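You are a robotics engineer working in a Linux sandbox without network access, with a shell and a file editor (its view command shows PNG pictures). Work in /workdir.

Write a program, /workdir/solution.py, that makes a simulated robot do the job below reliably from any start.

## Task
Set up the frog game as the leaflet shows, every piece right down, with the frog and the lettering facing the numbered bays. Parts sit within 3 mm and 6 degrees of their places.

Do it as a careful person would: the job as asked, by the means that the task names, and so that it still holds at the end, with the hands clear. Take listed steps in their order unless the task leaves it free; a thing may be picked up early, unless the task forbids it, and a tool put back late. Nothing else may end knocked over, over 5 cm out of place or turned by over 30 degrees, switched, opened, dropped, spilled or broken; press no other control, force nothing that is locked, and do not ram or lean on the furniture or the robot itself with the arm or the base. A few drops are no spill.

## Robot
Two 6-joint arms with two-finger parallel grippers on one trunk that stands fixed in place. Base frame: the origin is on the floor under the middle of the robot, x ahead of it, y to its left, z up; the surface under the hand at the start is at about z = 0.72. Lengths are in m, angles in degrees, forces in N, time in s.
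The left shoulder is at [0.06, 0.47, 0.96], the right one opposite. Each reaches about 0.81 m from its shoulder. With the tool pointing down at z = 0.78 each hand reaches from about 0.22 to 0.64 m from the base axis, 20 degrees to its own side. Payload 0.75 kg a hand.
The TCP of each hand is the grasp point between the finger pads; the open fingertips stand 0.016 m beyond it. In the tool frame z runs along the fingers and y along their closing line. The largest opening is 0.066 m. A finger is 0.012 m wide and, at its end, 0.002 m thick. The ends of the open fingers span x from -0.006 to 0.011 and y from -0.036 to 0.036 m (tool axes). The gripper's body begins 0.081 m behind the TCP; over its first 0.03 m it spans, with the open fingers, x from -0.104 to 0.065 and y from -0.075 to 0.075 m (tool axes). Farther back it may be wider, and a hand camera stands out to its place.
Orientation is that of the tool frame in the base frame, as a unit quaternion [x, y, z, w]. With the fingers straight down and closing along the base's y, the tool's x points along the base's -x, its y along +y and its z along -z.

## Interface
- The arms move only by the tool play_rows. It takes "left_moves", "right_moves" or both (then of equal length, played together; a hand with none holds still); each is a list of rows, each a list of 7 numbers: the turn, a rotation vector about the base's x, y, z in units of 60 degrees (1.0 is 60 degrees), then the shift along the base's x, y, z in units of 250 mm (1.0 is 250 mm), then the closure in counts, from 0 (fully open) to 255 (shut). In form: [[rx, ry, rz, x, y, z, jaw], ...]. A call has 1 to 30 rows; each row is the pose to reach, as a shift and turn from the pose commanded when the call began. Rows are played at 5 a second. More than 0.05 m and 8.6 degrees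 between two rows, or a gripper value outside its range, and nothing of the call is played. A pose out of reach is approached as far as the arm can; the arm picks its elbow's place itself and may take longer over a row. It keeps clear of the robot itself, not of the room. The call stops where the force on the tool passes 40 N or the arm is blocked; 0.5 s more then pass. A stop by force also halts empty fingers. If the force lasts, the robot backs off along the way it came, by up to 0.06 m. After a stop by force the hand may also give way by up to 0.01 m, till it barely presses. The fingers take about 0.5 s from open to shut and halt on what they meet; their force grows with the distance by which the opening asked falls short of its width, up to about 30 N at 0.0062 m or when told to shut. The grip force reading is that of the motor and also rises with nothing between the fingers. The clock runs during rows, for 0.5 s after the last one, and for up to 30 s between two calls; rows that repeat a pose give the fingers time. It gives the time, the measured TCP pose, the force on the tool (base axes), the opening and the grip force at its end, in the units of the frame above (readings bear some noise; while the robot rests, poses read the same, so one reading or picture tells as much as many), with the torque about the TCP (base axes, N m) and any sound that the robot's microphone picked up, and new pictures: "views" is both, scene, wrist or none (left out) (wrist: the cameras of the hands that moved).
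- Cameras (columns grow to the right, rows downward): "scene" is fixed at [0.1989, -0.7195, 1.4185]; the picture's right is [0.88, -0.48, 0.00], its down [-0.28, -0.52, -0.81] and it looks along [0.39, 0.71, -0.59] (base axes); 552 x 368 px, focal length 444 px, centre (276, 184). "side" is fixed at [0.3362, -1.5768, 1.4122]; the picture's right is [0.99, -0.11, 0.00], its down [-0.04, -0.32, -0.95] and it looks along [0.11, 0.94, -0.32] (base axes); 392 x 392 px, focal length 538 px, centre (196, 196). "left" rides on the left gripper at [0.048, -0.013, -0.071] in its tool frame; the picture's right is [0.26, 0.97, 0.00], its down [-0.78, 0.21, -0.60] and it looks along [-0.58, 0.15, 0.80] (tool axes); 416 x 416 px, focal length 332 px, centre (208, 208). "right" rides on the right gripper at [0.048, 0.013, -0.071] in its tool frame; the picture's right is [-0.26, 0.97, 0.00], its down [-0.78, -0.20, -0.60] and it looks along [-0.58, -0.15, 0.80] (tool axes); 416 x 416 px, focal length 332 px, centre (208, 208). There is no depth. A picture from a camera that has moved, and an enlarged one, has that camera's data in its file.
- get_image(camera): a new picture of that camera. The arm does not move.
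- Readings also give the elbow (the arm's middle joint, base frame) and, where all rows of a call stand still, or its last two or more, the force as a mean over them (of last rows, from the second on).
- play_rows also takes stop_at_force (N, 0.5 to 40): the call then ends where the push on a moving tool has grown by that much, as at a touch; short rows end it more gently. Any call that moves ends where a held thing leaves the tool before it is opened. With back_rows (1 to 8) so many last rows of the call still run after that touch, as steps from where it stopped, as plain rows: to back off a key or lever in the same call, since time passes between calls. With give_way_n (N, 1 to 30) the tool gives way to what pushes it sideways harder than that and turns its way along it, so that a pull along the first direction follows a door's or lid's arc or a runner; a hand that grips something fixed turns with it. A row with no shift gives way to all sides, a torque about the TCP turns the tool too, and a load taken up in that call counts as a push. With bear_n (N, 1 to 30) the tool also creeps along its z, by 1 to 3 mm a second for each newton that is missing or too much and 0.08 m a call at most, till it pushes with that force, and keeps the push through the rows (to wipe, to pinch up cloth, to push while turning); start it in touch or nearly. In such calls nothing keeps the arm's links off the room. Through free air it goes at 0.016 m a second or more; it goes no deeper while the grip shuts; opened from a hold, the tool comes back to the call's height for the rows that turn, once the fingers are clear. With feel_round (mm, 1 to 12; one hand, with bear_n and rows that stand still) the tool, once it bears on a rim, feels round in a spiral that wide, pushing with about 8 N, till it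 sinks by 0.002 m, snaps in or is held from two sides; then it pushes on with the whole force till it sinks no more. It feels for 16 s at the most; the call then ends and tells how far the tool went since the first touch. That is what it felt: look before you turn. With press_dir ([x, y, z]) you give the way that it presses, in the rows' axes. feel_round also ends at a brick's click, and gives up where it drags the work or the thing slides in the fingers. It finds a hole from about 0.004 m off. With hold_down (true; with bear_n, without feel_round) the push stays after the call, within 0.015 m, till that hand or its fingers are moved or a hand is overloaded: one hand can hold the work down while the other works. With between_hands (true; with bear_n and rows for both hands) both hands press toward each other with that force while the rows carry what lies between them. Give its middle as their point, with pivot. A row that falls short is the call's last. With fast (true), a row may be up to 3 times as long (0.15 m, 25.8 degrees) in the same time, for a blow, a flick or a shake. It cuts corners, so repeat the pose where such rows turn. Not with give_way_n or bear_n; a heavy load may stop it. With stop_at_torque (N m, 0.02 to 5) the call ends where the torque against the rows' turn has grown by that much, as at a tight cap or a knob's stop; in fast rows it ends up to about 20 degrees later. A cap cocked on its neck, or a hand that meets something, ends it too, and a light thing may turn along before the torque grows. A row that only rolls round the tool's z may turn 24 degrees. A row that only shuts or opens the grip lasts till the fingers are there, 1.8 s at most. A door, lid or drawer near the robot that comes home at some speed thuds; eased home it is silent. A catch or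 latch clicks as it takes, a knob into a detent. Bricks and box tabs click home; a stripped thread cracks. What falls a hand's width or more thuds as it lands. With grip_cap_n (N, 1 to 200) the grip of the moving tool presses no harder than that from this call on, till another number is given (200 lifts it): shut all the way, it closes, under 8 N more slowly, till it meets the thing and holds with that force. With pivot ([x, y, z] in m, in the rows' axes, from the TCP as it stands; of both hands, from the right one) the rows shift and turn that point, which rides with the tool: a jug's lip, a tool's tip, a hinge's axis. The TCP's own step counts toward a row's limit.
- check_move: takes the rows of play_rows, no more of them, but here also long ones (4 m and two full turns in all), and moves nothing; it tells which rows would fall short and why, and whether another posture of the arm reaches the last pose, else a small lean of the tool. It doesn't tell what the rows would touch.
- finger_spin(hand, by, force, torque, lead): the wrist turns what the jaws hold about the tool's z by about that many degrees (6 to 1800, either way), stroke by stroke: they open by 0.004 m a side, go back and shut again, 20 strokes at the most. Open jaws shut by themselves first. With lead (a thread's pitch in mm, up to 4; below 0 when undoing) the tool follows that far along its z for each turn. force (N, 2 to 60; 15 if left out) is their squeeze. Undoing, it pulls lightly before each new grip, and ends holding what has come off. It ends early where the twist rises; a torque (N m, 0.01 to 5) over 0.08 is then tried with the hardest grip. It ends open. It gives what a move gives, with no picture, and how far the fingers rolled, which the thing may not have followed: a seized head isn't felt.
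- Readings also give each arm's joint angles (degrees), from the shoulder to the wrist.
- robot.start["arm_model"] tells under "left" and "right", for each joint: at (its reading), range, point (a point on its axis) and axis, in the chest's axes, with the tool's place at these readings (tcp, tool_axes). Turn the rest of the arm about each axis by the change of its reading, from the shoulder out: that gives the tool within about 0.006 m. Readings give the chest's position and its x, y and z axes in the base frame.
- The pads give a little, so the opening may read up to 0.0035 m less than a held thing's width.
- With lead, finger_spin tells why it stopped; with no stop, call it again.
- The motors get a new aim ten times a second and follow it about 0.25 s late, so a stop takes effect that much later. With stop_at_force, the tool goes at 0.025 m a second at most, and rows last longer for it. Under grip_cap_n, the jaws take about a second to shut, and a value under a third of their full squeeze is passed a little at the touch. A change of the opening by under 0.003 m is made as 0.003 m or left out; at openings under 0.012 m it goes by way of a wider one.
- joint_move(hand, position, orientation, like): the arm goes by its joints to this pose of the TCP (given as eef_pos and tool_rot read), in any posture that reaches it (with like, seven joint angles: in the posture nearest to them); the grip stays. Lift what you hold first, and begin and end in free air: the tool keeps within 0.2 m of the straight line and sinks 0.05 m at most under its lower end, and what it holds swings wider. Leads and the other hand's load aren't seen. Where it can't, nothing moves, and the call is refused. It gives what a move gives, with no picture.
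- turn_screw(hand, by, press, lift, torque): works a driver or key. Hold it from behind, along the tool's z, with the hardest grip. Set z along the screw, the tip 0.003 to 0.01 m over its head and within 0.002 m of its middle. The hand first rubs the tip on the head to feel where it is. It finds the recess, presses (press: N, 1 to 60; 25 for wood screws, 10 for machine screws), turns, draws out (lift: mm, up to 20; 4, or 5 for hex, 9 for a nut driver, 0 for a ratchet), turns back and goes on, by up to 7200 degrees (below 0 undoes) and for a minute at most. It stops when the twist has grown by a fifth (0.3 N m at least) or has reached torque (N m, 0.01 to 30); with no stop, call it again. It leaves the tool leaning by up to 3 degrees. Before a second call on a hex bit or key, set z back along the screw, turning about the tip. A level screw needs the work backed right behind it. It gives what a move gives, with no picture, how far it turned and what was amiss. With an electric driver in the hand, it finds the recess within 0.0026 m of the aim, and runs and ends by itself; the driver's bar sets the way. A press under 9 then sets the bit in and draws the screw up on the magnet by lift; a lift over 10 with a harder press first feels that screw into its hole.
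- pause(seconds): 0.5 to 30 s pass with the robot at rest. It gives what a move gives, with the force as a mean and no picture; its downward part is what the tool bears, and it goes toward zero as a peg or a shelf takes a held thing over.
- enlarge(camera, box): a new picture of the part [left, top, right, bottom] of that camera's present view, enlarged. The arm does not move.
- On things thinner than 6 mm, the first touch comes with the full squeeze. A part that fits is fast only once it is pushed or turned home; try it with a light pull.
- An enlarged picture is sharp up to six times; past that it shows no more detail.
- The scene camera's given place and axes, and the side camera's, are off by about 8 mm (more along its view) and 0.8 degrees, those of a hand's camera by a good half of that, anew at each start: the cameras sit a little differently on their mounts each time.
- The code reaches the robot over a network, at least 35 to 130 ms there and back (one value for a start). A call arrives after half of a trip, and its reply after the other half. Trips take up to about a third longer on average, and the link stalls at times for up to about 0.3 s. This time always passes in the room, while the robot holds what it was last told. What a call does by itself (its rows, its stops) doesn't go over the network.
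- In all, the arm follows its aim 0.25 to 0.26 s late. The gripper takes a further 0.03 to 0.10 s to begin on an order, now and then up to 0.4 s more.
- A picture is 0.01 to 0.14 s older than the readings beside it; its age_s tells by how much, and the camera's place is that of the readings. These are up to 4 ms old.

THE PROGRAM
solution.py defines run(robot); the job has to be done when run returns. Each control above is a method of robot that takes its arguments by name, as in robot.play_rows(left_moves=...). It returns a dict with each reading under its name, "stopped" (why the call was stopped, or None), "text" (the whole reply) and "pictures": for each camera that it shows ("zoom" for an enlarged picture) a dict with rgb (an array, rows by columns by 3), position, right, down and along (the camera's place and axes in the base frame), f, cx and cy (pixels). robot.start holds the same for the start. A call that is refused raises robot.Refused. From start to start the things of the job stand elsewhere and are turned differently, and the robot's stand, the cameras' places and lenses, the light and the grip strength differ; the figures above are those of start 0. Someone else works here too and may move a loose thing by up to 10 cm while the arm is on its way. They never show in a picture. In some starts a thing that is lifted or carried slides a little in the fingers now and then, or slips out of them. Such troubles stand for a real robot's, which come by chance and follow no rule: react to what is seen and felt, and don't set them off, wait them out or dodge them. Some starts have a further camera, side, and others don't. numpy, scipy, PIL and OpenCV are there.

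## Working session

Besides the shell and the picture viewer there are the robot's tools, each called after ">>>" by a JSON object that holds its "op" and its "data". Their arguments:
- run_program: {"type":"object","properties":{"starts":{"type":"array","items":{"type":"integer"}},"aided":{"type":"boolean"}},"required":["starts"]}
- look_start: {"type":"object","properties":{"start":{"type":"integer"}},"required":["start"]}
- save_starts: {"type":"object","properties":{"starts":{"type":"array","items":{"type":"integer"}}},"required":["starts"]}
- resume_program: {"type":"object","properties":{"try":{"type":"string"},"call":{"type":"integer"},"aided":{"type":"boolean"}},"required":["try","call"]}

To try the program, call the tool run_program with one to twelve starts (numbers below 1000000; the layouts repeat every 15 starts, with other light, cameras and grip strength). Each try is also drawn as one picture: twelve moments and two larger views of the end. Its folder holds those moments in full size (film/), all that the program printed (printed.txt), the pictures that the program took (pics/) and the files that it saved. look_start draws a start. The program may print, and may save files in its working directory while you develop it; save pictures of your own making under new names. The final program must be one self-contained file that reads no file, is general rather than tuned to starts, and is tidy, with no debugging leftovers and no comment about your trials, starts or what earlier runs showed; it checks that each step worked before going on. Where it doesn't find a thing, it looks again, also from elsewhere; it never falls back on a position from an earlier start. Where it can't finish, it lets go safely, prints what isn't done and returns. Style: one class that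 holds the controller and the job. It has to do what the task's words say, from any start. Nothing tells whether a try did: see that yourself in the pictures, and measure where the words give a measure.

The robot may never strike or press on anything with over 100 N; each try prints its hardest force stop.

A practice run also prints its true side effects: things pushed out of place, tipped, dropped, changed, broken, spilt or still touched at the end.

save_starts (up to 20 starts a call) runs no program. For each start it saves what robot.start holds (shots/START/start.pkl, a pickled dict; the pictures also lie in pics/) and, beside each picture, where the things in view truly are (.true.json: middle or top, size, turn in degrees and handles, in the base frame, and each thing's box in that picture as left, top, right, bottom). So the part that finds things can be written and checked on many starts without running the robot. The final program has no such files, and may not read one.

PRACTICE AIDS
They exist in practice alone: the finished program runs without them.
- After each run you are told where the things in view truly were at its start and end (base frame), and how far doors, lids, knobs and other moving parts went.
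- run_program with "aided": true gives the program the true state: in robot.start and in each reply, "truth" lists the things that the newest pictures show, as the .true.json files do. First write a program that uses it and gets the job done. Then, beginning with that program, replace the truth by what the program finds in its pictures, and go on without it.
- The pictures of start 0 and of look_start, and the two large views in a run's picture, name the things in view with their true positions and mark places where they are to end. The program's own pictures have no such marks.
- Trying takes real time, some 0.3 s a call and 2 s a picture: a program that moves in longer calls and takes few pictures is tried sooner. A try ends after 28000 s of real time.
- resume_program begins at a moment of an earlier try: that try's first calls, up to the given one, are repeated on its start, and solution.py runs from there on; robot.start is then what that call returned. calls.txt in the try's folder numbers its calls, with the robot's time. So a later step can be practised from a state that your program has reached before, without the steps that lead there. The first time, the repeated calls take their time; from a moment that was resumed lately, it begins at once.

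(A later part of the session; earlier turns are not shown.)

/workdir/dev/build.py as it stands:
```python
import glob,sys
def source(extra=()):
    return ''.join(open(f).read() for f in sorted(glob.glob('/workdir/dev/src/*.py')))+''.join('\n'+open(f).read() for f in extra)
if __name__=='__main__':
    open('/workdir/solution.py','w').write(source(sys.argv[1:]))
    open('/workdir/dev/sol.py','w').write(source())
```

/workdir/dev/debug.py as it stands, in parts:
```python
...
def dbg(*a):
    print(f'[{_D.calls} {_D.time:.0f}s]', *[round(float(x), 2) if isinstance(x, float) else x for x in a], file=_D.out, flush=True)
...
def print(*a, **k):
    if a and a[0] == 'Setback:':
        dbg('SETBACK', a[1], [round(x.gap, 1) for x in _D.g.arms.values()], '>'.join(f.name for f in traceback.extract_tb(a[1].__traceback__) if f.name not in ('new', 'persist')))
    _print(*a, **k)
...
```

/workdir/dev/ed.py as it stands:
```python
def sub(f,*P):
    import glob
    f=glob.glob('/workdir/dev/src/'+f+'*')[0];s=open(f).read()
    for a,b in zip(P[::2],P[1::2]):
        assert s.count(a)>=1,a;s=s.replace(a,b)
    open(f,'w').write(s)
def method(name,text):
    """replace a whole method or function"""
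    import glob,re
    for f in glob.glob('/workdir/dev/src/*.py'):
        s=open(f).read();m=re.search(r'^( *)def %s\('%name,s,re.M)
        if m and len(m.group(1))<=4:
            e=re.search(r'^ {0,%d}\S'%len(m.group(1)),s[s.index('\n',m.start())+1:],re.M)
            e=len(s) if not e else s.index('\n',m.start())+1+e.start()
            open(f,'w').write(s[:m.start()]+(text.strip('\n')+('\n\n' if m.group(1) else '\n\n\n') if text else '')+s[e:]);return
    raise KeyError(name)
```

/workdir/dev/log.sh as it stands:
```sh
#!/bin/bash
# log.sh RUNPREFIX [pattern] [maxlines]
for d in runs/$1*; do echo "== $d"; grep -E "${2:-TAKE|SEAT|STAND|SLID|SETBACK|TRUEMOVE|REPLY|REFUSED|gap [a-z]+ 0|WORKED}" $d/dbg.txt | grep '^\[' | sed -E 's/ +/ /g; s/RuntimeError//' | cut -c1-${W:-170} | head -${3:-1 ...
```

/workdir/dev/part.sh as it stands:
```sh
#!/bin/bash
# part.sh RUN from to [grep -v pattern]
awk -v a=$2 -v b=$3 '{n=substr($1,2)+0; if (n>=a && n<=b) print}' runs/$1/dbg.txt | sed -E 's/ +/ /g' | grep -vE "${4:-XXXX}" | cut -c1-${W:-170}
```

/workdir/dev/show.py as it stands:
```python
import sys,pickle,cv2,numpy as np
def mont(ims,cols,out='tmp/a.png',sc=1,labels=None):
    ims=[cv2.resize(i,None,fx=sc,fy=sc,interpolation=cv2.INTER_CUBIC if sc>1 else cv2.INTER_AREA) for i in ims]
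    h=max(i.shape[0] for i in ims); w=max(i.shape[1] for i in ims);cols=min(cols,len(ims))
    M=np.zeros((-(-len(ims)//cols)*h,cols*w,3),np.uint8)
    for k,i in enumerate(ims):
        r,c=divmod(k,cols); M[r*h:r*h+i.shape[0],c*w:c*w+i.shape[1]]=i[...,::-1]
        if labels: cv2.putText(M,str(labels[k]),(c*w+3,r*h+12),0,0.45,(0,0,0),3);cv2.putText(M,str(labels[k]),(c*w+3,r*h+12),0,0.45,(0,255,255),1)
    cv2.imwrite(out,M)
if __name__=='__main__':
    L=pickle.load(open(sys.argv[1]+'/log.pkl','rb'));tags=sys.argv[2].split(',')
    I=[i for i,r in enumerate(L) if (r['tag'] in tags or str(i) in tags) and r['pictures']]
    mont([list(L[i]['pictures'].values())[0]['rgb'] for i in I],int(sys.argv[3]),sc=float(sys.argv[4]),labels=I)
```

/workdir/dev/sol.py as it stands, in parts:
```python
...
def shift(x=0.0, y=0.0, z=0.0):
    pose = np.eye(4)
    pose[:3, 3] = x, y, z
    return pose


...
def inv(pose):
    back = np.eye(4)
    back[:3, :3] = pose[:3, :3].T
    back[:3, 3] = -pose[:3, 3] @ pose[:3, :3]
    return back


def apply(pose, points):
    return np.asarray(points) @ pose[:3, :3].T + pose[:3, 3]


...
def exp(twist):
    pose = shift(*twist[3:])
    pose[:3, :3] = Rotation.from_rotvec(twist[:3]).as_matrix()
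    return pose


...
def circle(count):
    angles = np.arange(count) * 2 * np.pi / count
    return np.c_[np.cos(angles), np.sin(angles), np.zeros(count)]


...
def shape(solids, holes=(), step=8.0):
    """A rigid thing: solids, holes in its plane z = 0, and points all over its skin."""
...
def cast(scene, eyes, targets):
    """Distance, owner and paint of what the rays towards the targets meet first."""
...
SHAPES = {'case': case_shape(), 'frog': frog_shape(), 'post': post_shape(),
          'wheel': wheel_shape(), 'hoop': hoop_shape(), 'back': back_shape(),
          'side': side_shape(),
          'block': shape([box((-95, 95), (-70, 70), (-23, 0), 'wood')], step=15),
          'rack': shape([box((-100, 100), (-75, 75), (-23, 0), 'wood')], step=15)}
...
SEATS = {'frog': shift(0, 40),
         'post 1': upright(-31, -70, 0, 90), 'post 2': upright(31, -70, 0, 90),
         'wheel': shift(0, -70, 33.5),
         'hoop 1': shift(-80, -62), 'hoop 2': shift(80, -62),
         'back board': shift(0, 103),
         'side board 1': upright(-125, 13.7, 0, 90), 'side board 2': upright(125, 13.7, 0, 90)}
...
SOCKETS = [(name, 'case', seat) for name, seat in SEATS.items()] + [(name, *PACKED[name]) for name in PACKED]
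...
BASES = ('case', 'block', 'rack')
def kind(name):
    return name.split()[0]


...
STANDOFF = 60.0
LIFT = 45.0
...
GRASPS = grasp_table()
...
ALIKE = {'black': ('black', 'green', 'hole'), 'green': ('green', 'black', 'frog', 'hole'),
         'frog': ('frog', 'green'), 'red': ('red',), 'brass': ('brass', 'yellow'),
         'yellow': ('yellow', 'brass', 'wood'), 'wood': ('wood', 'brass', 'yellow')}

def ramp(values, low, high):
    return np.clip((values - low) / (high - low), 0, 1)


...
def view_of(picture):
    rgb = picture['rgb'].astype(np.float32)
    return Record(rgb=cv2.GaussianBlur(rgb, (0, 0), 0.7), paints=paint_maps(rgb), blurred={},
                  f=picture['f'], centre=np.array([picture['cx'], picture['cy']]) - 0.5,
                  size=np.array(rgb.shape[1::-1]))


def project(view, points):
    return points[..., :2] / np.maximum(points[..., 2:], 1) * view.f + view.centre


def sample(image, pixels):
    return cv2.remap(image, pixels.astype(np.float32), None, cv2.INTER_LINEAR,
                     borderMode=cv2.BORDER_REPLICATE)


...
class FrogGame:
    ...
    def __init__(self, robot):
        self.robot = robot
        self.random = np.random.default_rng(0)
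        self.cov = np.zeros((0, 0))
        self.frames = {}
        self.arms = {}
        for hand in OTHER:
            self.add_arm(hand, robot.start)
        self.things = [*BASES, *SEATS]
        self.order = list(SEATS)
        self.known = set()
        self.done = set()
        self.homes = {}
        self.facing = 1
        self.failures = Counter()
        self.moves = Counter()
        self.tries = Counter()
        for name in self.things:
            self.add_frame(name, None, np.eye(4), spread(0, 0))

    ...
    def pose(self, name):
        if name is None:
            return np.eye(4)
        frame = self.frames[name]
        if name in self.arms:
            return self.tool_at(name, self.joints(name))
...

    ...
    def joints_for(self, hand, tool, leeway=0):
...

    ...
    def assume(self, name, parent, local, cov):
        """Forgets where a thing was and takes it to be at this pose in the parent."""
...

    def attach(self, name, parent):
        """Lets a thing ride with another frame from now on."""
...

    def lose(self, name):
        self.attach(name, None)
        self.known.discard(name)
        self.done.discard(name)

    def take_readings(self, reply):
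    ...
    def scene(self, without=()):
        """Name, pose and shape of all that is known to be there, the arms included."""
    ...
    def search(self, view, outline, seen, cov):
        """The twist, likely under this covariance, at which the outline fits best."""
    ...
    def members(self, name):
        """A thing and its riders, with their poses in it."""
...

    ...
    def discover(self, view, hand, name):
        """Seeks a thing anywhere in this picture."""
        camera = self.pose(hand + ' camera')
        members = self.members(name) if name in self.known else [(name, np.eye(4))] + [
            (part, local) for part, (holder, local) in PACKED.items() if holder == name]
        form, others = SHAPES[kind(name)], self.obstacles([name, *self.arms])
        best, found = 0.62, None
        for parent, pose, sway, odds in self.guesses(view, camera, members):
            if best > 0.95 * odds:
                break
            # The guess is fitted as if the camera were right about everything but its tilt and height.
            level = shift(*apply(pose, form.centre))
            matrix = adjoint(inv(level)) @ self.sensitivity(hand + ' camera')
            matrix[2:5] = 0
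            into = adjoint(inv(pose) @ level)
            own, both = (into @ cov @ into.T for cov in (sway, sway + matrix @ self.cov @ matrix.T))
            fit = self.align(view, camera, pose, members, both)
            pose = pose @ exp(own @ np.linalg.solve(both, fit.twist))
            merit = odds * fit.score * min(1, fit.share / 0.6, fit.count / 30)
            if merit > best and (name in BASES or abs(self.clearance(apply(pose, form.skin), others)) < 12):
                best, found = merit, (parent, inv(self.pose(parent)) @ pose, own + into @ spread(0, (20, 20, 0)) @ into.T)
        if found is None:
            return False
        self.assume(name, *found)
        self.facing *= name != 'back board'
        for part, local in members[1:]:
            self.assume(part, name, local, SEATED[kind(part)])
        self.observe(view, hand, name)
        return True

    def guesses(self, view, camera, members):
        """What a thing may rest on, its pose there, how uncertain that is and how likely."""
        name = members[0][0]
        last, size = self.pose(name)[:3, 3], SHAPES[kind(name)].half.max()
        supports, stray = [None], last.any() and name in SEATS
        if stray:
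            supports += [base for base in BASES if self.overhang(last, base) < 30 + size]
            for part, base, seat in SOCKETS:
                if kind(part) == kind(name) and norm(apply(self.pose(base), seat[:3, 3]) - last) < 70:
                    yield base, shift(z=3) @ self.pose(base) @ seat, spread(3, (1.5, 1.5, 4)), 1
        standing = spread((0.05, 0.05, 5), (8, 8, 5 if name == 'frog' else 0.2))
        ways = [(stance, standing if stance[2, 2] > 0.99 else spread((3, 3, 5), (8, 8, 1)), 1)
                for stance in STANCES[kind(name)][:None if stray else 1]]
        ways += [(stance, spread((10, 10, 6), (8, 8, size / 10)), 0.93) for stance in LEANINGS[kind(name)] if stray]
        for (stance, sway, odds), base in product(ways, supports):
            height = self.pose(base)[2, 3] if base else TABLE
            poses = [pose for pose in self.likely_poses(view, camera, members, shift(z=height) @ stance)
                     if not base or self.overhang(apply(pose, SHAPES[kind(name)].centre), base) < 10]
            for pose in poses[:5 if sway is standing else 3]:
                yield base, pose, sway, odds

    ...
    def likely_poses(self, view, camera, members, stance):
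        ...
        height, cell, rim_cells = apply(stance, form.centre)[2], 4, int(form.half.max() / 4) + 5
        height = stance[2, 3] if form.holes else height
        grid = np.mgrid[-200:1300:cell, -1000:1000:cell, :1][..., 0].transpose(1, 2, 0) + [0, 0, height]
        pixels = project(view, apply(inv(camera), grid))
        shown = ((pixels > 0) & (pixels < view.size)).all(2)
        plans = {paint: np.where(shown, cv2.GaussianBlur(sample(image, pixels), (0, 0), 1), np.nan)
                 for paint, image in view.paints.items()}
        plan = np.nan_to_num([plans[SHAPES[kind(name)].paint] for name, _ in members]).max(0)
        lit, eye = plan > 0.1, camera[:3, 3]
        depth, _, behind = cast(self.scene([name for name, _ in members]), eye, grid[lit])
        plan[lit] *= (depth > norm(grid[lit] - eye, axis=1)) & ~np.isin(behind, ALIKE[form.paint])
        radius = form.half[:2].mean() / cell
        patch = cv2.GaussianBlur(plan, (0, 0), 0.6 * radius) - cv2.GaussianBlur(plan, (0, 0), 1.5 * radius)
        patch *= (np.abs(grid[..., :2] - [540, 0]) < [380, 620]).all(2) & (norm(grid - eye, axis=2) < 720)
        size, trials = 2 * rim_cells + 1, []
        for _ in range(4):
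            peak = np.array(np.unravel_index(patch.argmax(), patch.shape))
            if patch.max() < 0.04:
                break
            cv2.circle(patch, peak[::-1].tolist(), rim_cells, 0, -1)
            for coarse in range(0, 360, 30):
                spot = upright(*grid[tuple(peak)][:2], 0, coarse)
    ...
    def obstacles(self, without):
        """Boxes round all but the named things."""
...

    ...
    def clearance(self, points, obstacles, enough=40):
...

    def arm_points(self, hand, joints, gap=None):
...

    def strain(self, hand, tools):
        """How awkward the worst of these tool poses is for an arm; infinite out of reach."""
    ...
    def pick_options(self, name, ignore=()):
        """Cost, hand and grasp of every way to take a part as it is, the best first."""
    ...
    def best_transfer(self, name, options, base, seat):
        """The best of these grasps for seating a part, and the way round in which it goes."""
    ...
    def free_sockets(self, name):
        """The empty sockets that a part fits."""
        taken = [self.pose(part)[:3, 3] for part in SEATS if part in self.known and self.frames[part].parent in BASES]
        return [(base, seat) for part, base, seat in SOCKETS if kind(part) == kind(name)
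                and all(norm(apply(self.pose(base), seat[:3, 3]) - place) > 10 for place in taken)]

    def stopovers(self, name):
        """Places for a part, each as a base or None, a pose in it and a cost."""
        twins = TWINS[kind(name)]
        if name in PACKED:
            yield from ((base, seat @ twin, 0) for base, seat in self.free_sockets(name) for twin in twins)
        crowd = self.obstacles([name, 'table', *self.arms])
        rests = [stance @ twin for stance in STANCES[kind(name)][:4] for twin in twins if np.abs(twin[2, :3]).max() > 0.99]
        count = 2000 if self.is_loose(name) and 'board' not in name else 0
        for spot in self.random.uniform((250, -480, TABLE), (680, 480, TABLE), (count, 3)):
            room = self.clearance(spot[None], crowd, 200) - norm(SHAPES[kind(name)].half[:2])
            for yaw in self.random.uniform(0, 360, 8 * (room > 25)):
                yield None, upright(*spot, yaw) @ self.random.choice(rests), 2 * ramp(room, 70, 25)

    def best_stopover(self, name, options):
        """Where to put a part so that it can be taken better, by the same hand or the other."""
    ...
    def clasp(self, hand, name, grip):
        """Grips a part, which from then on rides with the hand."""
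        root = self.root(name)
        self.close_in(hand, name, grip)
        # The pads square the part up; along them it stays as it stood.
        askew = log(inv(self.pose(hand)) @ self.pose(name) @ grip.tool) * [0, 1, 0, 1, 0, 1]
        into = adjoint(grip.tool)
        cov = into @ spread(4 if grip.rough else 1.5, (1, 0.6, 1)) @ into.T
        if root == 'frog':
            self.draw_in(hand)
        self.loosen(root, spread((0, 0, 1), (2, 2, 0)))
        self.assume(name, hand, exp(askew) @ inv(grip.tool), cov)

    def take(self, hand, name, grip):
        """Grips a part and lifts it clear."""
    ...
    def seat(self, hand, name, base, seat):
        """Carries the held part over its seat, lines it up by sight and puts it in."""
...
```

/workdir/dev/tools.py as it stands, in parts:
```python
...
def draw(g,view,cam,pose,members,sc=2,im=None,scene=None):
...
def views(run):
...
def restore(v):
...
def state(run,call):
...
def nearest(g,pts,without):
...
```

```bash
cd /workdir && W=130 dev/log.sh 037_start216 'INJECT|TAKE|STAND|SETBACK|DISCOVER .* True|SLIDE' 70 | grep -vE 'wheel|back board|was stopped' | tail -n +6 | awk '!/no grasp/ || !s[$6 $7]++'; W=130 dev/log.sh 037_start233 'INJECT|TAKE|STAND|SETBACK|DISCOVER .* True|SLIDE|TRUEMOVE' 80 | grep -vE 'back board' | tail -n +6 | head -42
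```

```text
[48 124s] SLIDE left case case w 46 at [-117. -28. 2.2] (471.1,82.6,782.0 y-169.0) -> (365.0,28.0,782.0 y-171.8)
[64 164s] TAKE right post 1 w 8 cost 2.56 z [ 0.64 0.05 -0.77] (661.5,-199.2,743.0 y4.8)
[77 200s] INJECT post 1 (666.8,-212.5,884.7 y1.0)
[87 216s] DISCOVER #27 right post 1 True err [ 2.1 -0.1 -11.7] yaw -7.9 tilt 113 10.2s
[93 241s] DISCOVER #30 right post 1 True err [ -6.1 3.2 -10.3] yaw -38.6 tilt 113 7.9s
[96 254s] DISCOVER #32 right post 1 True err [ 2. 4.5 -4.6] yaw 22.7 tilt 113 11.1s
[112 298s] SETBACK no grasp takes the post 1 to its seat [65.8, 65.7] go>advance>fetch>make_room
[152 376s] TAKE right post 2 w 8 cost 1.44 z [ 0.5 0.04 -0.87] (664.8,-247.4,743.0 y5.0)
[161 396s] INJECT post 2 (664.0,-249.0,775.5 y5.1)
[174 417s] DISCOVER #63 right post 2 True err [-29. 8.3 30.5] yaw -3.0 tilt 113 10.6s
[179 437s] DISCOVER #66 right post 2 True err [-2.4 2.4 -1.1] yaw 0.3 tilt 0 2.3s
[193 468s] TAKE right post 2 w 8 cost 1.44 z [ 0.49 0.01 -0.87] (664.3,-248.0,742.9 y2.1)
[407 996s] SLIDE right case case w 54 at [113. 45. 3.] (367.9,31.0,782.1 y-169.8) -> (375.5,-80.2,782.1 y-148.0)
[424 1042s] TAKE right hoop 1 w 6 cost 0.16 z [-0.01 0.17 -0.98] (582.8,-229.0,742.9 y-84.9)
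[435 1069s] INJECT hoop 1 (581.1,-229.2,760.4 y-84.4)
[439 1074s] INJECT hoop 1 (582.3,-229.5,791.6 y-84.7)
[451 1096s] DISCOVER #150 right hoop 1 True err [-2.3 3.7 -1.1] yaw 0.8 tilt 0 10.3s
[467 1138s] TAKE right hoop 1 w 6 cost 0.16 z [-0. 0.17 -0.98] (582.3,-230.1,741.9 y-84.9)
[503 1223s] TAKE right hoop 2 w 6 cost 0.0 z [ 0. 0. -1.] (589.8,-318.8,742.8 y-84.7)
[513 1247s] INJECT hoop 2 (557.7,-281.3,803.0 y-56.3)
[557 1435s] DISCOVER #189 right hoop 2 True err [ 11.3 -89.2 31.8] yaw 34.4 tilt 94 13.4s
[586 1600s] DISCOVER #204 right hoop 2 True err [ 11.5 -16.2 23.4] yaw 38.4 tilt 94 14.0s
[591 1637s] DISCOVER #207 right hoop 2 True err [ 6.1 -53.3 31.6] yaw -41.4 tilt 94 15.5s
[595 1660s] DISCOVER #209 right hoop 2 True err [-0.7 4.5 -2.5] yaw 1.9 tilt 94 14.3s
[635 1751s] SLIDE right case case w 54 at [113. 46.55 2.8 ] (361.6,-73.8,782.0 y-143.8) -> (403.1,132.7,782.0 y-172.4)
[651 1794s] SLIDE left rack side board 1 w 9 at [-55. 0. 34.] (665.5,364.7,742.9 y-97.6) -> (537.9,454.8,742.9 y-86.6)
[32 95s] DISCOVER #12 right wheel True err [ 2.7 -3.7 -0.1] yaw -0.3 tilt 0 0.3s
[42 115s] SLIDE right case case w 46 at [117. -25. 3.] (338.1,101.2,782.0 y-106.8) -> (344.3,13.3,782.0 y-96.5)
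[56 150s] TRUEMOVE case [336. 105. 751.] [337. 16. 751.] -98.0 0
[59 155s] SLIDE right block post 2 w 8 at [-4.5 0. 23.79] (585.0,-153.9,742.9 y-88.3) -> (516.2,-258.1,742.9 y-101.3)
[75 196s] TRUEMOVE block [ 584. -149. 731.] [ 515. -245. 731.] -108.0 0
[78 201s] TAKE right post 1 w 8 cost 0.16 z [ 0.16 -0.05 -0.98] (571.5,-193.1,743.0 y-18.2)
[89 227s] INJECT post 1 (570.4,-194.6,790.8 y-18.5)
[91 230s] SETBACK the right arm was stopped [66.0, 0.0] go>advance>fetch>take>glide>follow
[102 248s] DISCOVER #29 right post 1 True err [121.3 83.7 -11.7] yaw -13.3 tilt 0 9.8s
[105 262s] DISCOVER #31 right post 1 True err [271. 22.7 -27.2] yaw -9.4 tilt 0 5.6s
[108 273s] DISCOVER #33 right post 1 True err [221. -71.8 -8.4] yaw -21.2 tilt 0 6.2s
[112 288s] DISCOVER #35 right post 1 True err [292.7 -33.8 -20. ] yaw 19.5 tilt 0 5.4s
[118 310s] DISCOVER #38 right post 1 True err [ 330.9 -112.6 -15.8] yaw 4.4 tilt 0 4.1s
[123 326s] DISCOVER #41 right post 1 True err [ 199.9 -174.1 -27.9] yaw 7.1 tilt 0 0.7s
[126 332s] DISCOVER #43 right post 1 True err [ 328.3 -301.9 -29.4] yaw -36.2 tilt 0 1.5s
[132 350s] DISCOVER #46 right post 1 True err [ 260.5 -155.3 -24.7] yaw -7.1 tilt 0 2.9s
[132 350s] SETBACK cannot make out the post 1 [66.0, 66.0] take_stock>inspect
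[137 358s] DISCOVER #49 right post 1 True err [167.5 -82.3 -26.8] yaw -42.8 tilt 0 5.2s
[140 368s] DISCOVER #51 right post 1 True err [ 268.1 -201.6 -27.8] yaw -42.1 tilt 0 3.0s
[144 380s] DISCOVER #53 right post 1 True err [ 205.7 -124.6 -39.9] yaw -34.3 tilt 0 4.7s
[147 390s] DISCOVER #55 right post 1 True err [ 161.9 -199. -21.3] yaw -10.0 tilt 0 5.1s
[150 400s] DISCOVER #57 right post 1 True err [178.2 -87.7 -13.9] yaw 33.3 tilt 0 5.1s
[150 400s] SETBACK cannot make out the post 1 [66.0, 66.0] take_stock>inspect
[155 411s] DISCOVER #60 right post 1 True err [240. 22.6 -18.8] yaw -32.2 tilt 0 3.9s
[159 423s] DISCOVER #62 right post 1 True err [139.6 -32. -10.6] yaw -22.4 tilt 0 5.5s
[162 433s] DISCOVER #64 right post 1 True err [119.7 55.2 -19.9] yaw -32.2 tilt 0 7.1s
[166 448s] DISCOVER #66 right post 1 True err [-10.8 -0.7 -9.9] yaw 0.5 tilt 0 6.6s
[177 482s] TAKE right post 1 w 8 cost 0.16 z [ 0.18 -0.07 -0.98] (571.1,-195.6,739.8 y-19.2)
[209 559s] TAKE right post 2 w 8 cost 0.0 z [-0. -0.01 -1. ] (556.0,-243.9,742.9 y-18.4)
[220 587s] INJECT post 2 (552.8,-245.2,854.3 y-15.8)
[222 589s] SETBACK the right arm was stopped [66.0, 0.0] go>advance>seat>travel>sweep>follow
[230 602s] DISCOVER #86 right post 2 True err [ 0.8 -7.8 9.3] yaw -0.2 tilt 0 11.4s
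[233 617s] DISCOVER #88 right post 2 True err [ 0.9 -6.4 -0.7] yaw 0.2 tilt 0 2.1s
[251 656s] TAKE right post 2 w 8 cost 0.0 z [ 0. 0. -1.] (555.3,-241.9,743.4 y-18.3)
[284 741s] SLIDE left case case w 54 at [-113. 45. 3.] (338.9,11.0,782.1 y-98.4) -> (311.3,28.4,782.1 y-90.2)
[297 774s] TRUEMOVE case [337. 16. 751.] [309. 42. 751.] -89.0 0
[299 777s] SLIDE left case case w 46 at [-117. -25. 3.] (312.3,37.3,782.0 y-89.3) -> (309.5,76.7,782.0 y-90.7)
[312 805s] TRUEMOVE case [309. 42. 751.] [301. 83. 751.] -90.0 0
[315 811s] SLIDE right case case w 46 at [117. -25. 3.] (303.4,78.0,782.0 y-90.5) -> (300.6,38.6,782.0 y-89.2)
[328 843s] TRUEMOVE case [301. 83. 751.] [295. 38. 751.] -90.0 0
[330 848s] SLIDE left case case w 39 at [-76. 10. 3.] (297.4,33.1,782.0 y-90.3) -> (301.7,262.7,782.0 y-87.1)
[345 889s] TRUEMOVE case [295. 38. 751.] [305. 261. 751.] -85.0 0
```

```bash
cd /workdir && export OMP_NUM_THREADS=1 && SC=.75 COLS=4 python3 dev/view.py 037_start233 27:?post_1 28:?post_1 29:?post_1 30 31:?post_1 33:?post_1 35:?post_1 66:?post_1; W=130 dev/part.sh 037_start233 91 106 'glide|settle|gap' | cut -c1-60
```

```text
['27', '?post_1'] True
['28', '?post_1'] True
['29', '?post_1'] True
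['31', '?post_1'] True
['33', '?post_1'] True
['35', '?post_1'] True
['66', '?post_1'] True
[98 242s] obs #28 left case True 0.94/260.0 [-0. 0. 0.1 -0.7
[102 248s] obs #29 right post 1 None 0.86/38.0 0.58/11.0 0.0
[102 248s] DISCOVER #29 right post 1 True err [121.3 83.7 -1
[104 262s] obs #30 right post 1 False 0.33/100.0 0.24/101.0 
[105 262s] obs #31 right post 1 None 0.00/0 0.00/0 0.53/19.0
[105 262s] DISCOVER #31 right post 1 True err [271. 22.7 -27
[105 262s] face right False [ 41. 52. 49. -23. 48. 143.] 0.1
```

View /workdir/tmp/a.png

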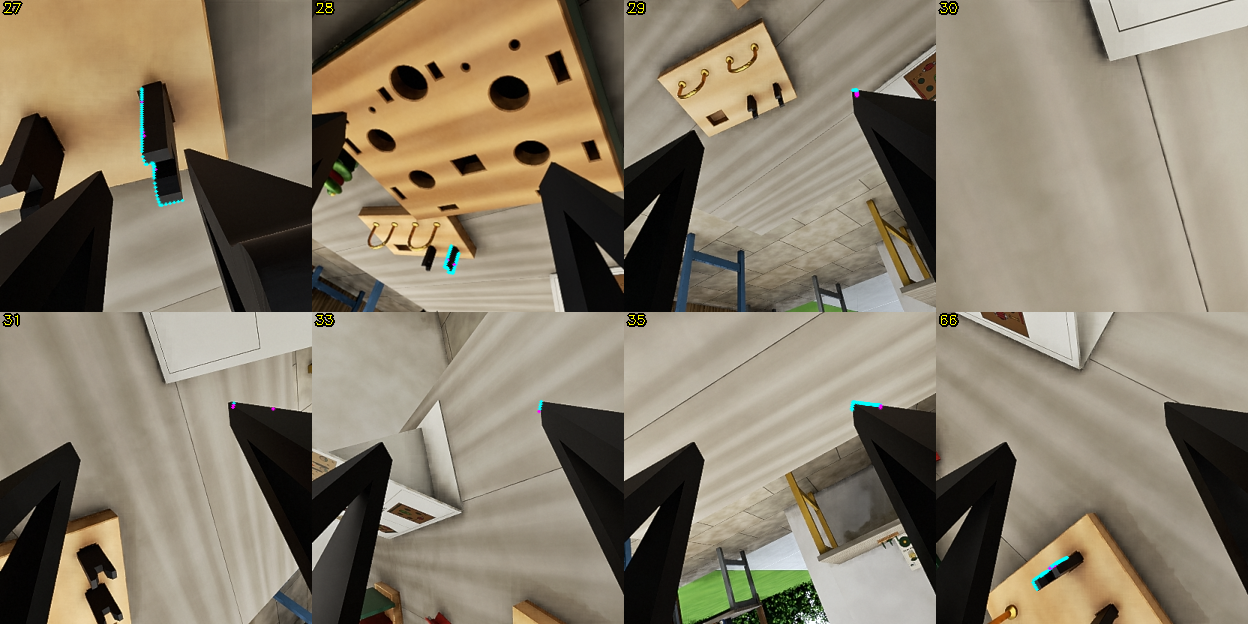

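```bash
cd /workdir && export OMP_NUM_THREADS=1 && grep -h ADVANCE runs/037_start228/dbg.txt | sed -n 3,4p; grep -h ADVANCE runs/037_start216/dbg.txt | grep -E 'post 1|hoop 2' | tr '\n' ' '; cat > dev/why.py <<'E'
# why.py RUN call name: why there is no grasp
from tools import *
g=state(sys.argv[1],int(sys.argv[2]));name=sys.argv[3].replace('_',' ');P=g.pose(name)
print('\npose',P[:3,3],'z',P[:3,2],'y',P[:3,1],'parent',g.frames[name].parent)
O=g.pick_options(name);print(len(O),'options',[(round(c,1),h,p.width) for c,h,p in O[:6]],'direct',g.best_transfer(name,O,'case',SEATS[name]).cost)
R=[]
for h in g.arms:
    for p in GRASPS[kind(name)]:
        t=P@p.tool
        if t[2,2]<-.1 and g.strain(h,[t,t@shift(z=-STANDOFF),shift(z=LIFT)@t])<np.inf:
            n=nearest(g,g.arm_points(h,g.joints_for(h,t),p.opening),[name,*g.arms]);R.append((min(n.values()),h,p.width,t[:3,2].round(2),n))
for r in sorted(R,key=lambda r:-r[0])[:4]:print(*r[1:])
if O:s=g.best_stopover(name,O);print('stopover',s.cost,s.later,s.gain)
E
```

```text
[78 189s] ADVANCE post 2
[90 207s] ADVANCE post 2
[46 121s] ADVANCE post 1 [62 160s] ADVANCE post 1 [74 190s] ADVANCE post 1 [110 294s] ADVANCE post 1 [122 315s] ADVANCE post 1 [134 336s] ADVANCE post 1 [146 357s] ADVANCE post 1 [500 1216s] ADVANCE hoop 2 [512 1244s] ADVANCE hoop 2 [605 1696s] ADVANCE hoop 2 [613 1708s] ADVANCE hoop 2 [621 1721s] ADVANCE hoop 2 [629 1732s] ADVANCE hoop 2 
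```

```bash
cd /workdir && export OMP_NUM_THREADS=1 && python3 dev/why.py 037_start228 90 post_2; python3 dev/why.py 037_start216 122 post_1; python3 dev/why.py 037_start216 613 hoop_2; grep -E '^\[(8[0-9]|9[0-4]) ' runs/037_start228/dbg.txt | grep 'obs.*post' | cut -c1-50|tail -2;  grep -E '^\[(11[0-9]|12[0-4]|61[0-9]) ' runs/037_start216/dbg.txt | grep -E 'obs.*(post|hoop)' | cut -c1-50
```

```text
pose [ 501.88 -211.71  746.56] z [ 0.87 -0.49  0.  ] y [0.   0.01 1.  ] parent block
0 options [] direct inf
right 22 [ 0.66 -0.38 -0.64] {'hoop 1': -1.0, 'block': 3.5, 'post 1': 4.3}
right 22 [ 0.66 -0.38 -0.64] {'hoop 1': -1.0, 'block': 3.6, 'post 1': 4.3}
right 22 [ 0.56 -0.32 -0.77] {'hoop 1': -1.1, 'post 1': 1.2, 'block': 4.9}
right 22 [ 0.56 -0.32 -0.77] {'hoop 1': -1.3, 'post 1': 1.2, 'block': 4.8}

pose [ 703.66 -202.59  746.26] z [ 0.87 -0.31 -0.39] y [ 0.26  0.95 -0.17] parent None
0 options [] direct inf

pose [ 549.07 -149.47  724.52] z [-0.74 -0.67 -0.08] y [-0.07 -0.04  1.  ] parent None
0 options [] direct inf
right 50 [ 0.07  0.04 -1.  ] {'block': -6.8, 'case': -3.9, 'table': 6.3}
right 50 [-0.06 -0.08 -1.  ] {'block': -7.1, 'case': -6.2, 'table': 7.1}
right 50 [ 0.2   0.16 -0.97] {'block': -7.9, 'case': -2.8, 'table': 6.2}
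right 50 [ 0.32  0.27 -0.91] {'block': -8.5, 'case': -2.5, 'table': 5.9}
[82 195s] obs #31 right post 2 True 0.85/102.0 [ 0
[94 213s] obs #37 right post 2 True 0.92/148.0 [ 0
[112 298s] obs #40 right post 1 True 0.93/120.6 [-
[116 305s] obs #42 right post 1 True 0.93/126.0 [ 
[124 318s] obs #46 right post 1 True 0.91/115.8 [-
[611 1704s] obs #217 right hoop 2 True 0.85/204.0 
[615 1711s] obs #219 right hoop 2 True 0.83/200.0 
[619 1718s] obs #221 right hoop 2 True 0.85/197.0 
```

```bash
cd /workdir && export OMP_NUM_THREADS=1 && SC=.75 COLS=4 python3 dev/view.py 037_start216 39 40:post_1 42:post_1 46:post_1 189:?hoop_2 204:?hoop_2 207:?hoop_2 217:hoop_2
```

```text
40 post 1 True
42 post 1 True
46 post 1 True
['189', '?hoop_2'] True
['204', '?hoop_2'] True
['207', '?hoop_2'] True
217 hoop 2 True
```

View /workdir/tmp/a.png

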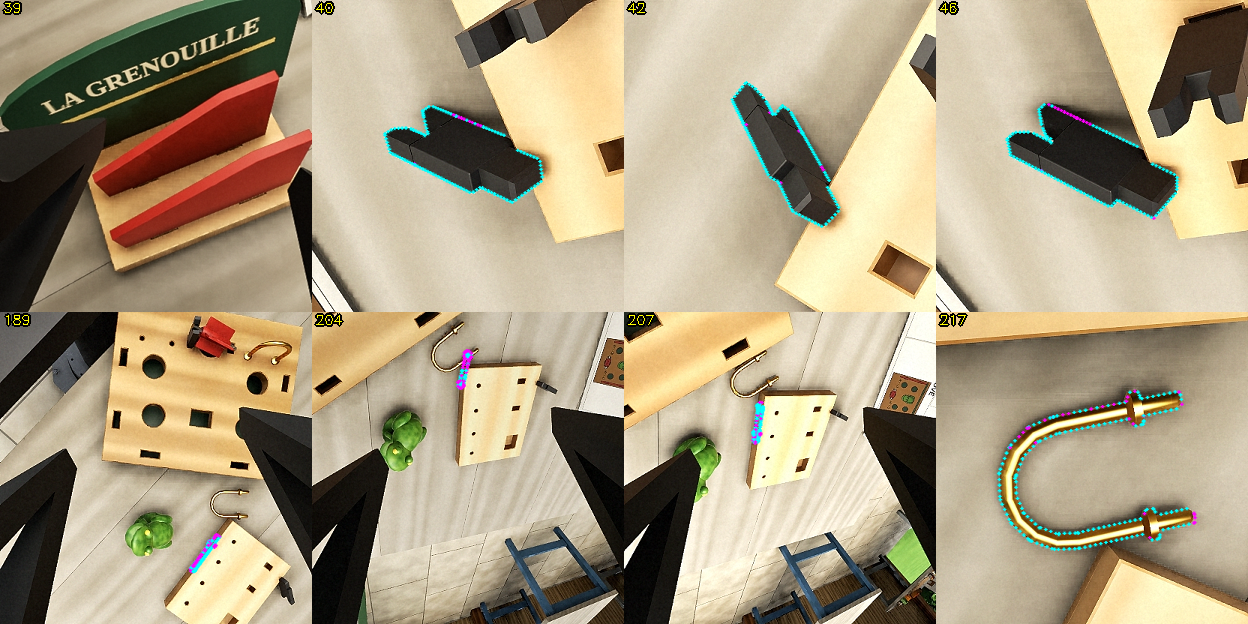

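```bash
cd /workdir && export OMP_NUM_THREADS=1 && cat > dev/mkfind.py <<'E'
# collects the pictures in which a dropped part was sought: tmp/finds.pkl
from tools import *
import re,glob
TN={'frog':'iron'};C=[]
for d in sorted(sum((glob.glob(f'runs/{p}*') for p in sys.argv[1:]),[])):
    want={};count=Counter();ep=0
    for l in open(d+'/dbg.txt'):
        if 'was stopped' in l: ep+=1
        m=re.search(r'DISCOVER #(\d+) (\w+) (.*?) (True|False)',l)
        if m and ep and m[3] in SEATS and count[ep,m[3]]<4: count[ep,m[3]]+=1;want[int(m[1])]=(m[3],ep)
    first={}
    for v in views(d[5:]) if want else ():
        if v['n'] in want:
            name,ep=want[v['n']];g=restore(v);first.setdefault((name,ep),g.pose(name))
            T=[np.array(t['centre'])*1000 for t in v['truth'] if TN.get(kind(name),kind(name)) in t['name']]
            tw=[apply(g.pose(o),SHAPES[kind(o)].centre) for o in g.known if o!=name and kind(o)==kind(name)]
            T=[c for c in T if all(norm(c-w)>18 for w in tw)]
            C.append(dict(run=d[5:],v=v,name=name,last=first[name,ep],truth=T[0] if T else None))
pickle.dump(C,open('tmp/finds.pkl','wb'));print(len(C),Counter(kind(c['name']) for c in C),sum(c['truth'] is None for c in C))
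E
python3 dev/mkfind.py 031 035 036 037; cat > dev/tfind.py <<'E'
from tools import *
from multiprocessing import Pool
C=pickle.load(open('tmp/finds.pkl','rb'))
def prep(c):
    v=c['v'];g=restore(v);g.facing=1;name=c['name'];g.frames[name].parent=None;g.frames[name].local=c['last'];g.lost={name:c['last'][:3,3]};g.known.discard(name)
    return g,view_of(v['pic']),v['cam'],name
def one(i):
    c=C[i];g,view,h,name=prep(c);t=time.process_time()
    try:r=g.discover(view,h,name)
    except Setback:r=True
    e=norm((apply(g.pose(name),SHAPES[kind(name)].centre)-c['truth'])*[1,1,.6]) if c['truth'] is not None else 999
    return i,('ok' if e<20 else 'FALSE') if r else 'none' if c['truth'] is None else 'MISS',time.process_time()-t,e
if __name__=='__main__':
    I=[i for i,c in enumerate(C) if kind(c['name']) in sys.argv[1:] or str(i) in sys.argv[1:]]
    R=Pool(2).map(one,I,1)
    print(Counter((kind(C[i]['name']),r) for i,r,t,e in R),'mean s',round(np.mean([r[2] for r in R]),1))
    print(' '.join(f"{i}:{r}{'' if r=='MISS' else round(e)}" for i,r,t,e in R if r in('FALSE','MISS')))
E
time python3 dev/tfind.py post hoop wheel
```

```text
66 Counter({'post': 18, 'hoop': 16, 'side': 12, 'back': 8, 'frog': 6, 'wheel': 6}) 2
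Counter({('post', 'ok'): 11, ('hoop', 'MISS'): 9, ('post', 'FALSE'): 7, ('hoop', 'ok'): 6, ('wheel', 'ok'): 3, ('wheel', 'FALSE'): 2, ('wheel', 'MISS'): 1, ('hoop', 'FALSE'): 1}) mean s 10.0
1:FALSE171 27:FALSE53 32:MISS 33:MISS 34:MISS 35:MISS 41:MISS 43:MISS 44:MISS 45:FALSE217 47:FALSE148 48:FALSE268 49:FALSE239 50:FALSE295 52:FALSE268 53:FALSE999 54:MISS 55:MISS 56:MISS 61:FALSE999
real	3m33.553s
user	6m35.068s
sys	0m5.755s
```

```bash
cd /workdir && export OMP_NUM_THREADS=1 && cat > dev/vfind.py <<'E'
from tfind import *
ims=[]
for a in sys.argv[1:]:
    c=C[int(a.strip('@?'))];g,view,h,name=prep(c);im=c['v']['pic']['rgb'].copy()
    if '@' in a: im=np.dstack([view.paints[SHAPES[kind(name)].paint].clip(0,1)*255]*3).astype('u1')
    cam=g.pose(h+' camera')
    if c['truth'] is not None: cv2.circle(im,project(view,apply(inv(cam),c['truth'])).astype(int).tolist(),40,(255,0,0),1)
    if '?' in a and g.discover(view,h,name): draw(g,view,g.pose(h+' camera'),g.pose(name),g.members(name),1,im)
    ims.append(cv2.resize(im,None,fx=.72,fy=.72,interpolation=cv2.INTER_AREA))
mont(ims,4,labels=sys.argv[1:])
E
python3 dev/vfind.py 32 32@ 41 43 44 44@ 45? 54 54@ 55 56@ 1?
```

```text
(no output)
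```

View /workdir/tmp/a.png

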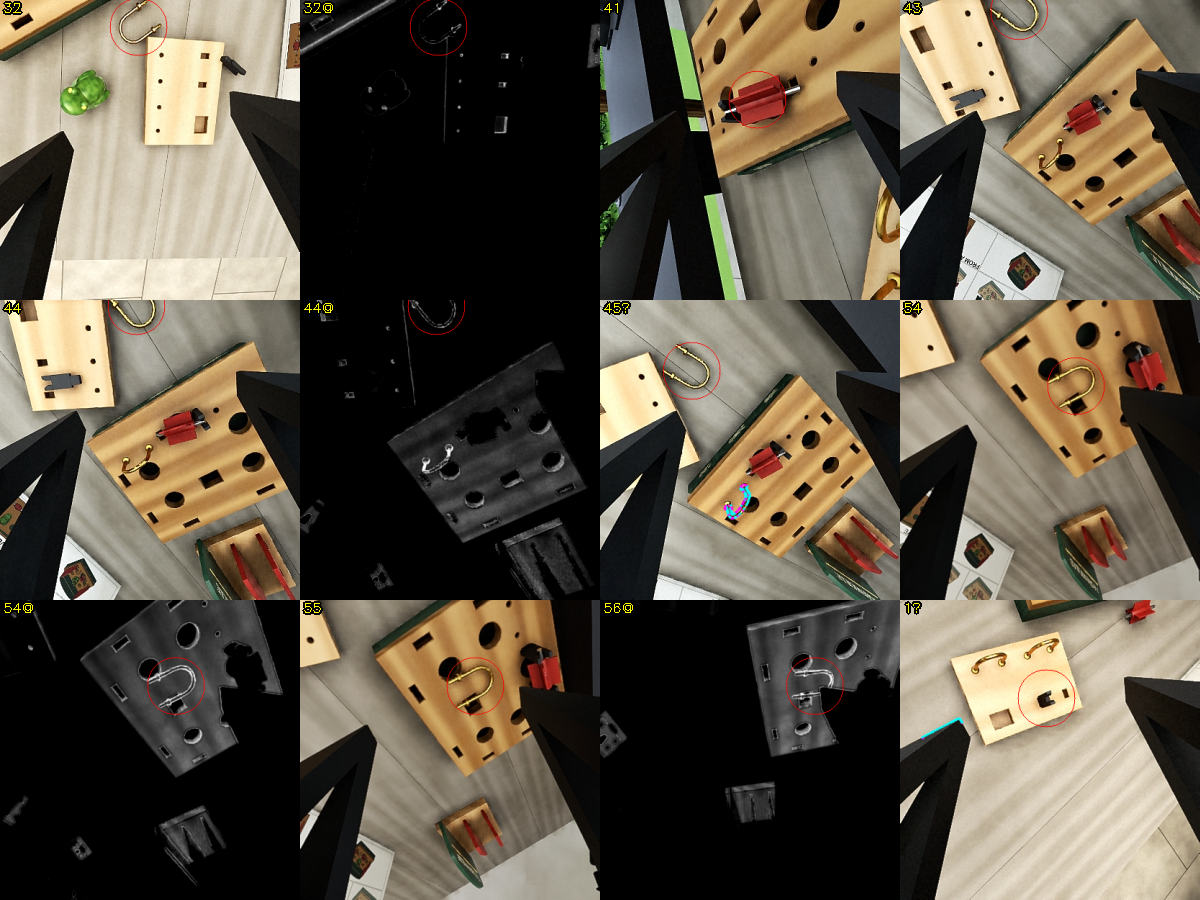

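```bash
cd /workdir && export OMP_NUM_THREADS=1 && n=$(grep -m1 'cannot find: block' runs/037_start233/dbg.txt | sed -E 's/^\[([0-9]+).*/\1/'); grep -E 'INJECT hoop|TAKE .*hoop|SEAT .*hoop' runs/037_start233/dbg.txt | cut -c1-80; W=400 dev/part.sh 037_start233 $((n-66)) $((n-40)) 'glide|settle|gap|face' | sed -E 's/( [0-9.]+\/[0-9.]+){4,}/ .../' | cut -c1-150 | head -14
```

```text
[434 1098s] TAKE right hoop 1 w 6 cost 0.64 z [ 0.11  0.32 -0.94] (487.9,-193.9,
[443 1120s] SEAT right hoop 1 case (249.4,90.1,782.0 y-88.4)
[446 1129s] INJECT hoop 1 (381.5,-23.5,853.4 y-95.7)
[507 1442s] TAKE right hoop 1 w 6 cost 0.64 z [ 0.11  0.34 -0.94] (459.4,-278.8,
[516 1464s] SEAT right hoop 1 case (249.2,90.1,782.0 y91.6)
[551 1541s] DISCOVER #196 right block False ... [ 0. -0. -6.2 2.7 -6.8 -0.1] err [ 0.8 -6.2 0.3] yaw -0.2 tilt 0 0.9s
[553 1545s] DISCOVER #197 right block False ... [ 0. 0. -0.1 -1.1 -4.9 -0. ] err [ 0.8 -6.2 0.3] yaw -0.2 tilt 0 0.9s
[555 1549s] DISCOVER #198 right block False ... [-0. -0. 23.8 23.6 0.1 -0.3] err [ 0.8 -6.2 0.3] yaw -0.2 tilt 0 0.8s
[557 1552s] DISCOVER #199 right block False ... [ 0. -0. -1.6 2.9 -6.2 -0.1] err [ 0.8 -6.2 0.3] yaw -0.2 tilt 0 0.8s
[559 1556s] DISCOVER #200 right block False ... [-0. -0. 1. 2.5 22.7 0. ] err [ 0.8 -6.2 0.3] yaw -0.2 tilt 0 0.8s
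[561 1561s] DISCOVER #201 right block False ... [-0. 0. 1.3 2. 3.4 0. ] 0.8s
[563 1565s] DISCOVER #202 right block False ... [-0. -0. -1.3 -0.3 -2.2 -0. ] 0.9s
[565 1570s] DISCOVER #203 right block False ... [-0. -0. -0.1 -1.3 -0.2 -0.2] err [ 0.8 -6.2 0.3] yaw -0.2 tilt 0 0.9s
[567 1574s] DISCOVER #204 right block False ... [ 0. 0. -0.2 -1.1 -0.8 -0. ] err [ 0.8 -6.2 0.3] yaw -0.2 tilt 0 0.8s
[569 1578s] obs #205 right block True ... [-0. -0. -0.2 3.1 0.5 -0.3] err [ 0.8 -5.8 0.4] yaw -0.3 tilt 0 0.1s
[569 1578s] DISCOVER #205 right block True err [ 0.8 -5.8 0.4] yaw -0.3 tilt 0 1.0s
[571 1582s] obs #206 right block False 0.34/260.0 0.34/260.0 [ 0.3 -0.1 0. 0.5 -0.5 -0.2] err [ 0.8 -5.8 0.4] yaw -0.3 tilt 0 0.1s
[572 1582s] DISCOVER #207 right block False ... [-0.1 -0. -0.2 -2.1 -3.9 -0.4] err [ 0.8 -5.8 0.4] yaw -0.3 tilt 0 0.9s
[574 1586s] DISCOVER #208 right block False ... [ 0. -0. -0.3 -1.6 -0.4 -0.1] err [ 0.8 -5.8 0.4] yaw -0.3 tilt 0 0.8s
```

```bash
cd /workdir && sed -n 1,32p dev/src/10_geom.py | grep -E 'import'; awk '/^def cast/,/^def [a-z]+.*XXXX/' dev/src/10_geom.py | head -44
```

```text
from collections import Counter
from itertools import islice, product
from types import SimpleNamespace as Record
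import cv2
import numpy as np
from numpy.linalg import norm
from scipy.spatial import ConvexHull
from scipy.spatial.transform import Rotation
def cast(scene, eyes, targets):
    """Distance, owner and paint of what the rays towards the targets meet first."""
    eyes = np.broadcast_to(eyes, targets.shape)
    rays = unit(targets - eyes)
    depth = np.full(len(rays), np.inf)
    owner, paint = np.full((2, len(rays)), '', object)

    def passing(start, way, centre, radius):
        offset = centre - start
        along = np.maximum((offset * way).sum(1), 0)
        return np.flatnonzero((offset * offset).sum(1) - along ** 2 < radius ** 2)

    for name, pose, form in scene:
        near = passing(eyes, rays, apply(pose, form.centre), norm(form.half))
        start, way = apply(inv(pose), eyes[near]), rays[near] @ pose[:3, :3]
        for solid in form.solids if len(near) else ():
            some = passing(start, way, solid.frame[:3, 3], norm(solid.half))
            if len(some):
                reach = hit(solid, start[some], way[some])
                first = reach < depth[near[some]]
                index = near[some[first]]
                depth[index], owner[index], paint[index] = reach[first], name, solid.paint
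        mine = owner[near] == name
        spots = start[mine] + way[mine] * depth[near[mine], None]
        for x, y, *size in form.holes:
            offsets = spots - [x, y, 0]
            beyond = norm(offsets, axis=1) - size if len(size) == 1 else box_distance(offsets, [*size, 0])
            paint[near[mine][beyond < CHAMFER]] = 'hole'
    return depth, owner, paint


def silhouette(solid, eye, step):
    """Points along a solid's outline as seen from the eye, and the outward normals there."""
    if solid.round:
        seen_from = apply(inv(solid.frame), eye) / solid.half
        across = np.linalg.svd(seen_from[None])[2][[1, 2, 0]]
        far = seen_from @ seen_from
        ring = circle(int(2 * np.pi * solid.half.mean() / step) + 3) @ across
        ring = ring * np.sqrt(abs(1 - 1 / far)) + seen_from / far
        return (apply(solid.frame, ring * solid.half),
                unit(ring / solid.half) @ solid.frame[:3, :3].T)
    heights = solid.hull.equations @ np.r_[eye, 1]
    edges = solid.edges[heights[solid.edges[:, 2:]].prod(1) < 0]
    start, end = solid.hull.points[edges[:, 0]], solid.hull.points[edges[:, 1]]
```

```bash
cd /workdir && export OMP_NUM_THREADS=1 && cp -r dev/src keep/src_037 && cat > tmp/e.py <<'E'
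import sys;sys.path.insert(0,'dev')
from ed import *
sub('10','from scipy.spatial import ConvexHull','from scipy.ndimage import binary_dilation, white_tophat\nfrom scipy.spatial import ConvexHull')
sub('30','''        self.homes = {}
''','''        self.homes = {}
        self.lost = {}
''','''        self.attach(name, None)
        self.known.discard(name)
''','''        self.attach(name, None)
        self.lost.setdefault(name, self.pose(name)[:3, 3])
        self.known.discard(name)
''')
sub('70','''        self.assume(name, hand, exp(askew) @ inv(grip.tool), cov)
''','''        self.assume(name, hand, exp(askew) @ inv(grip.tool), cov)
        self.lost.pop(name, None)
''')
sub('45','''        form, others = SHAPES[kind(name)], self.obstacles([name, *self.arms])
        best, found = 0.62, None
''','''        form, best, found = SHAPES[kind(name)], 0.62, None
        self.mark_known(view, hand, members)
''','''(name in BASES or abs(self.clearance(apply(pose, form.skin), others)) < 12):''','''(name in BASES or self.is_plausible(view, camera, name, pose)):''',
'''    def guesses(self''','''    def mark_known(self, view, hand, members):
        """Notes in a picture where the fingers are, and how far off anything unknown could be."""
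        camera = self.pose(hand + ' camera')
        pixels = np.mgrid[:view.size[0]:COARSE, :view.size[1]:COARSE].T
        rays = np.pad((pixels.reshape(-1, 2) - view.centre) / view.f, ((0, 0), (0, 1)), constant_values=1)
        depth, owner, paint = (layer.reshape(pixels.shape[:2]) for layer in cast(
            self.scene([name for name, _ in members]), camera[:3, 3], apply(camera, rays)))
        alike = binary_dilation(np.isin(paint, [*ALIKE[SHAPES[kind(members[0][0])].paint], 'hole']))
        view.fingers = binary_dilation(owner == hand, iterations=6).astype(float)
        view.depths = np.minimum(depth, 720) * ~alike * (1 - view.fingers)

    def is_plausible(self, view, camera, name, pose):
        """Whether a part found there rests on something, and is neither its twin nor a fingertip."""
        form = SHAPES[kind(name)]
        skin = apply(pose, form.skin)
        twins = [self.pose(other) for other in self.known - {name} if kind(other) == kind(name)]
        return (abs(self.clearance(skin, self.obstacles([name, *self.arms]))) < 12
                and all(norm(apply(twin, form.centre) - apply(pose, form.centre)) > 18 for twin in twins)
                and sample(view.fingers, project(view, apply(inv(camera), skin))[None] / COARSE).mean() < 0.4)

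    def last_seen(self, name):
        return self.lost.get(name, self.pose(name)[:3, 3])

    def guesses(self''','''        last, size = self.pose(name)[:3, 3], SHAPES''','''        last, size = self.last_seen(name), SHAPES''',
'''            for part, base, seat in SOCKETS:
                if kind(part) == kind(name) and norm(apply(self.pose(base), seat[:3, 3]) - last) < 70:
''','''            for base, seat in self.free_sockets(name):
                if norm((apply(self.pose(base), seat[:3, 3]) - last)[:2]) < 70:
''','< 30 + size]','< 60 + size]',
'''        lit, eye = plan > 0.1, camera[:3, 3]
        depth, _, behind = cast(self.scene([name for name, _ in members]), eye, grid[lit])
        plan[lit] *= (depth > norm(grid[lit] - eye, axis=1)) & ~np.isin(behind, ALIKE[form.paint])
''','''        if form.paint == 'brass':
            plan = 4 * white_tophat(plan, 6)
        plan *= sample(view.depths, pixels / COARSE) > norm(grid - camera[:3, 3], axis=2)
''','''.all(2) & (norm(grid - eye, axis=2) < 720)''','''.all(2)''')
sub('25','''def ramp(''','''# Pixels between the rays that tell what a picture should show.
COARSE = 4


def ramp(''')
sub('50','''for part in SEATS if part in self.known and self.frames[part].parent in BASES]''','''for part in self.known & set(SEATS) if self.frames[part].parent in BASES]''')
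E
python3 tmp/e.py && time python3 dev/tfind.py post hoop wheel
```

```text
Counter({('post', 'ok'): 13, ('hoop', 'MISS'): 11, ('hoop', 'ok'): 5, ('post', 'FALSE'): 3, ('wheel', 'ok'): 3, ('post', 'MISS'): 2, ('wheel', 'FALSE'): 2, ('wheel', 'MISS'): 1}) mean s 9.2
1:FALSE149 32:MISS 33:MISS 34:MISS 35:MISS 38:FALSE20 41:MISS 43:MISS 44:MISS 45:MISS 49:MISS 50:MISS 51:FALSE262 53:FALSE999 54:MISS 55:MISS 56:MISS 57:MISS 61:FALSE999
real	3m10.278s
user	6m1.225s
sys	0m8.297s
```

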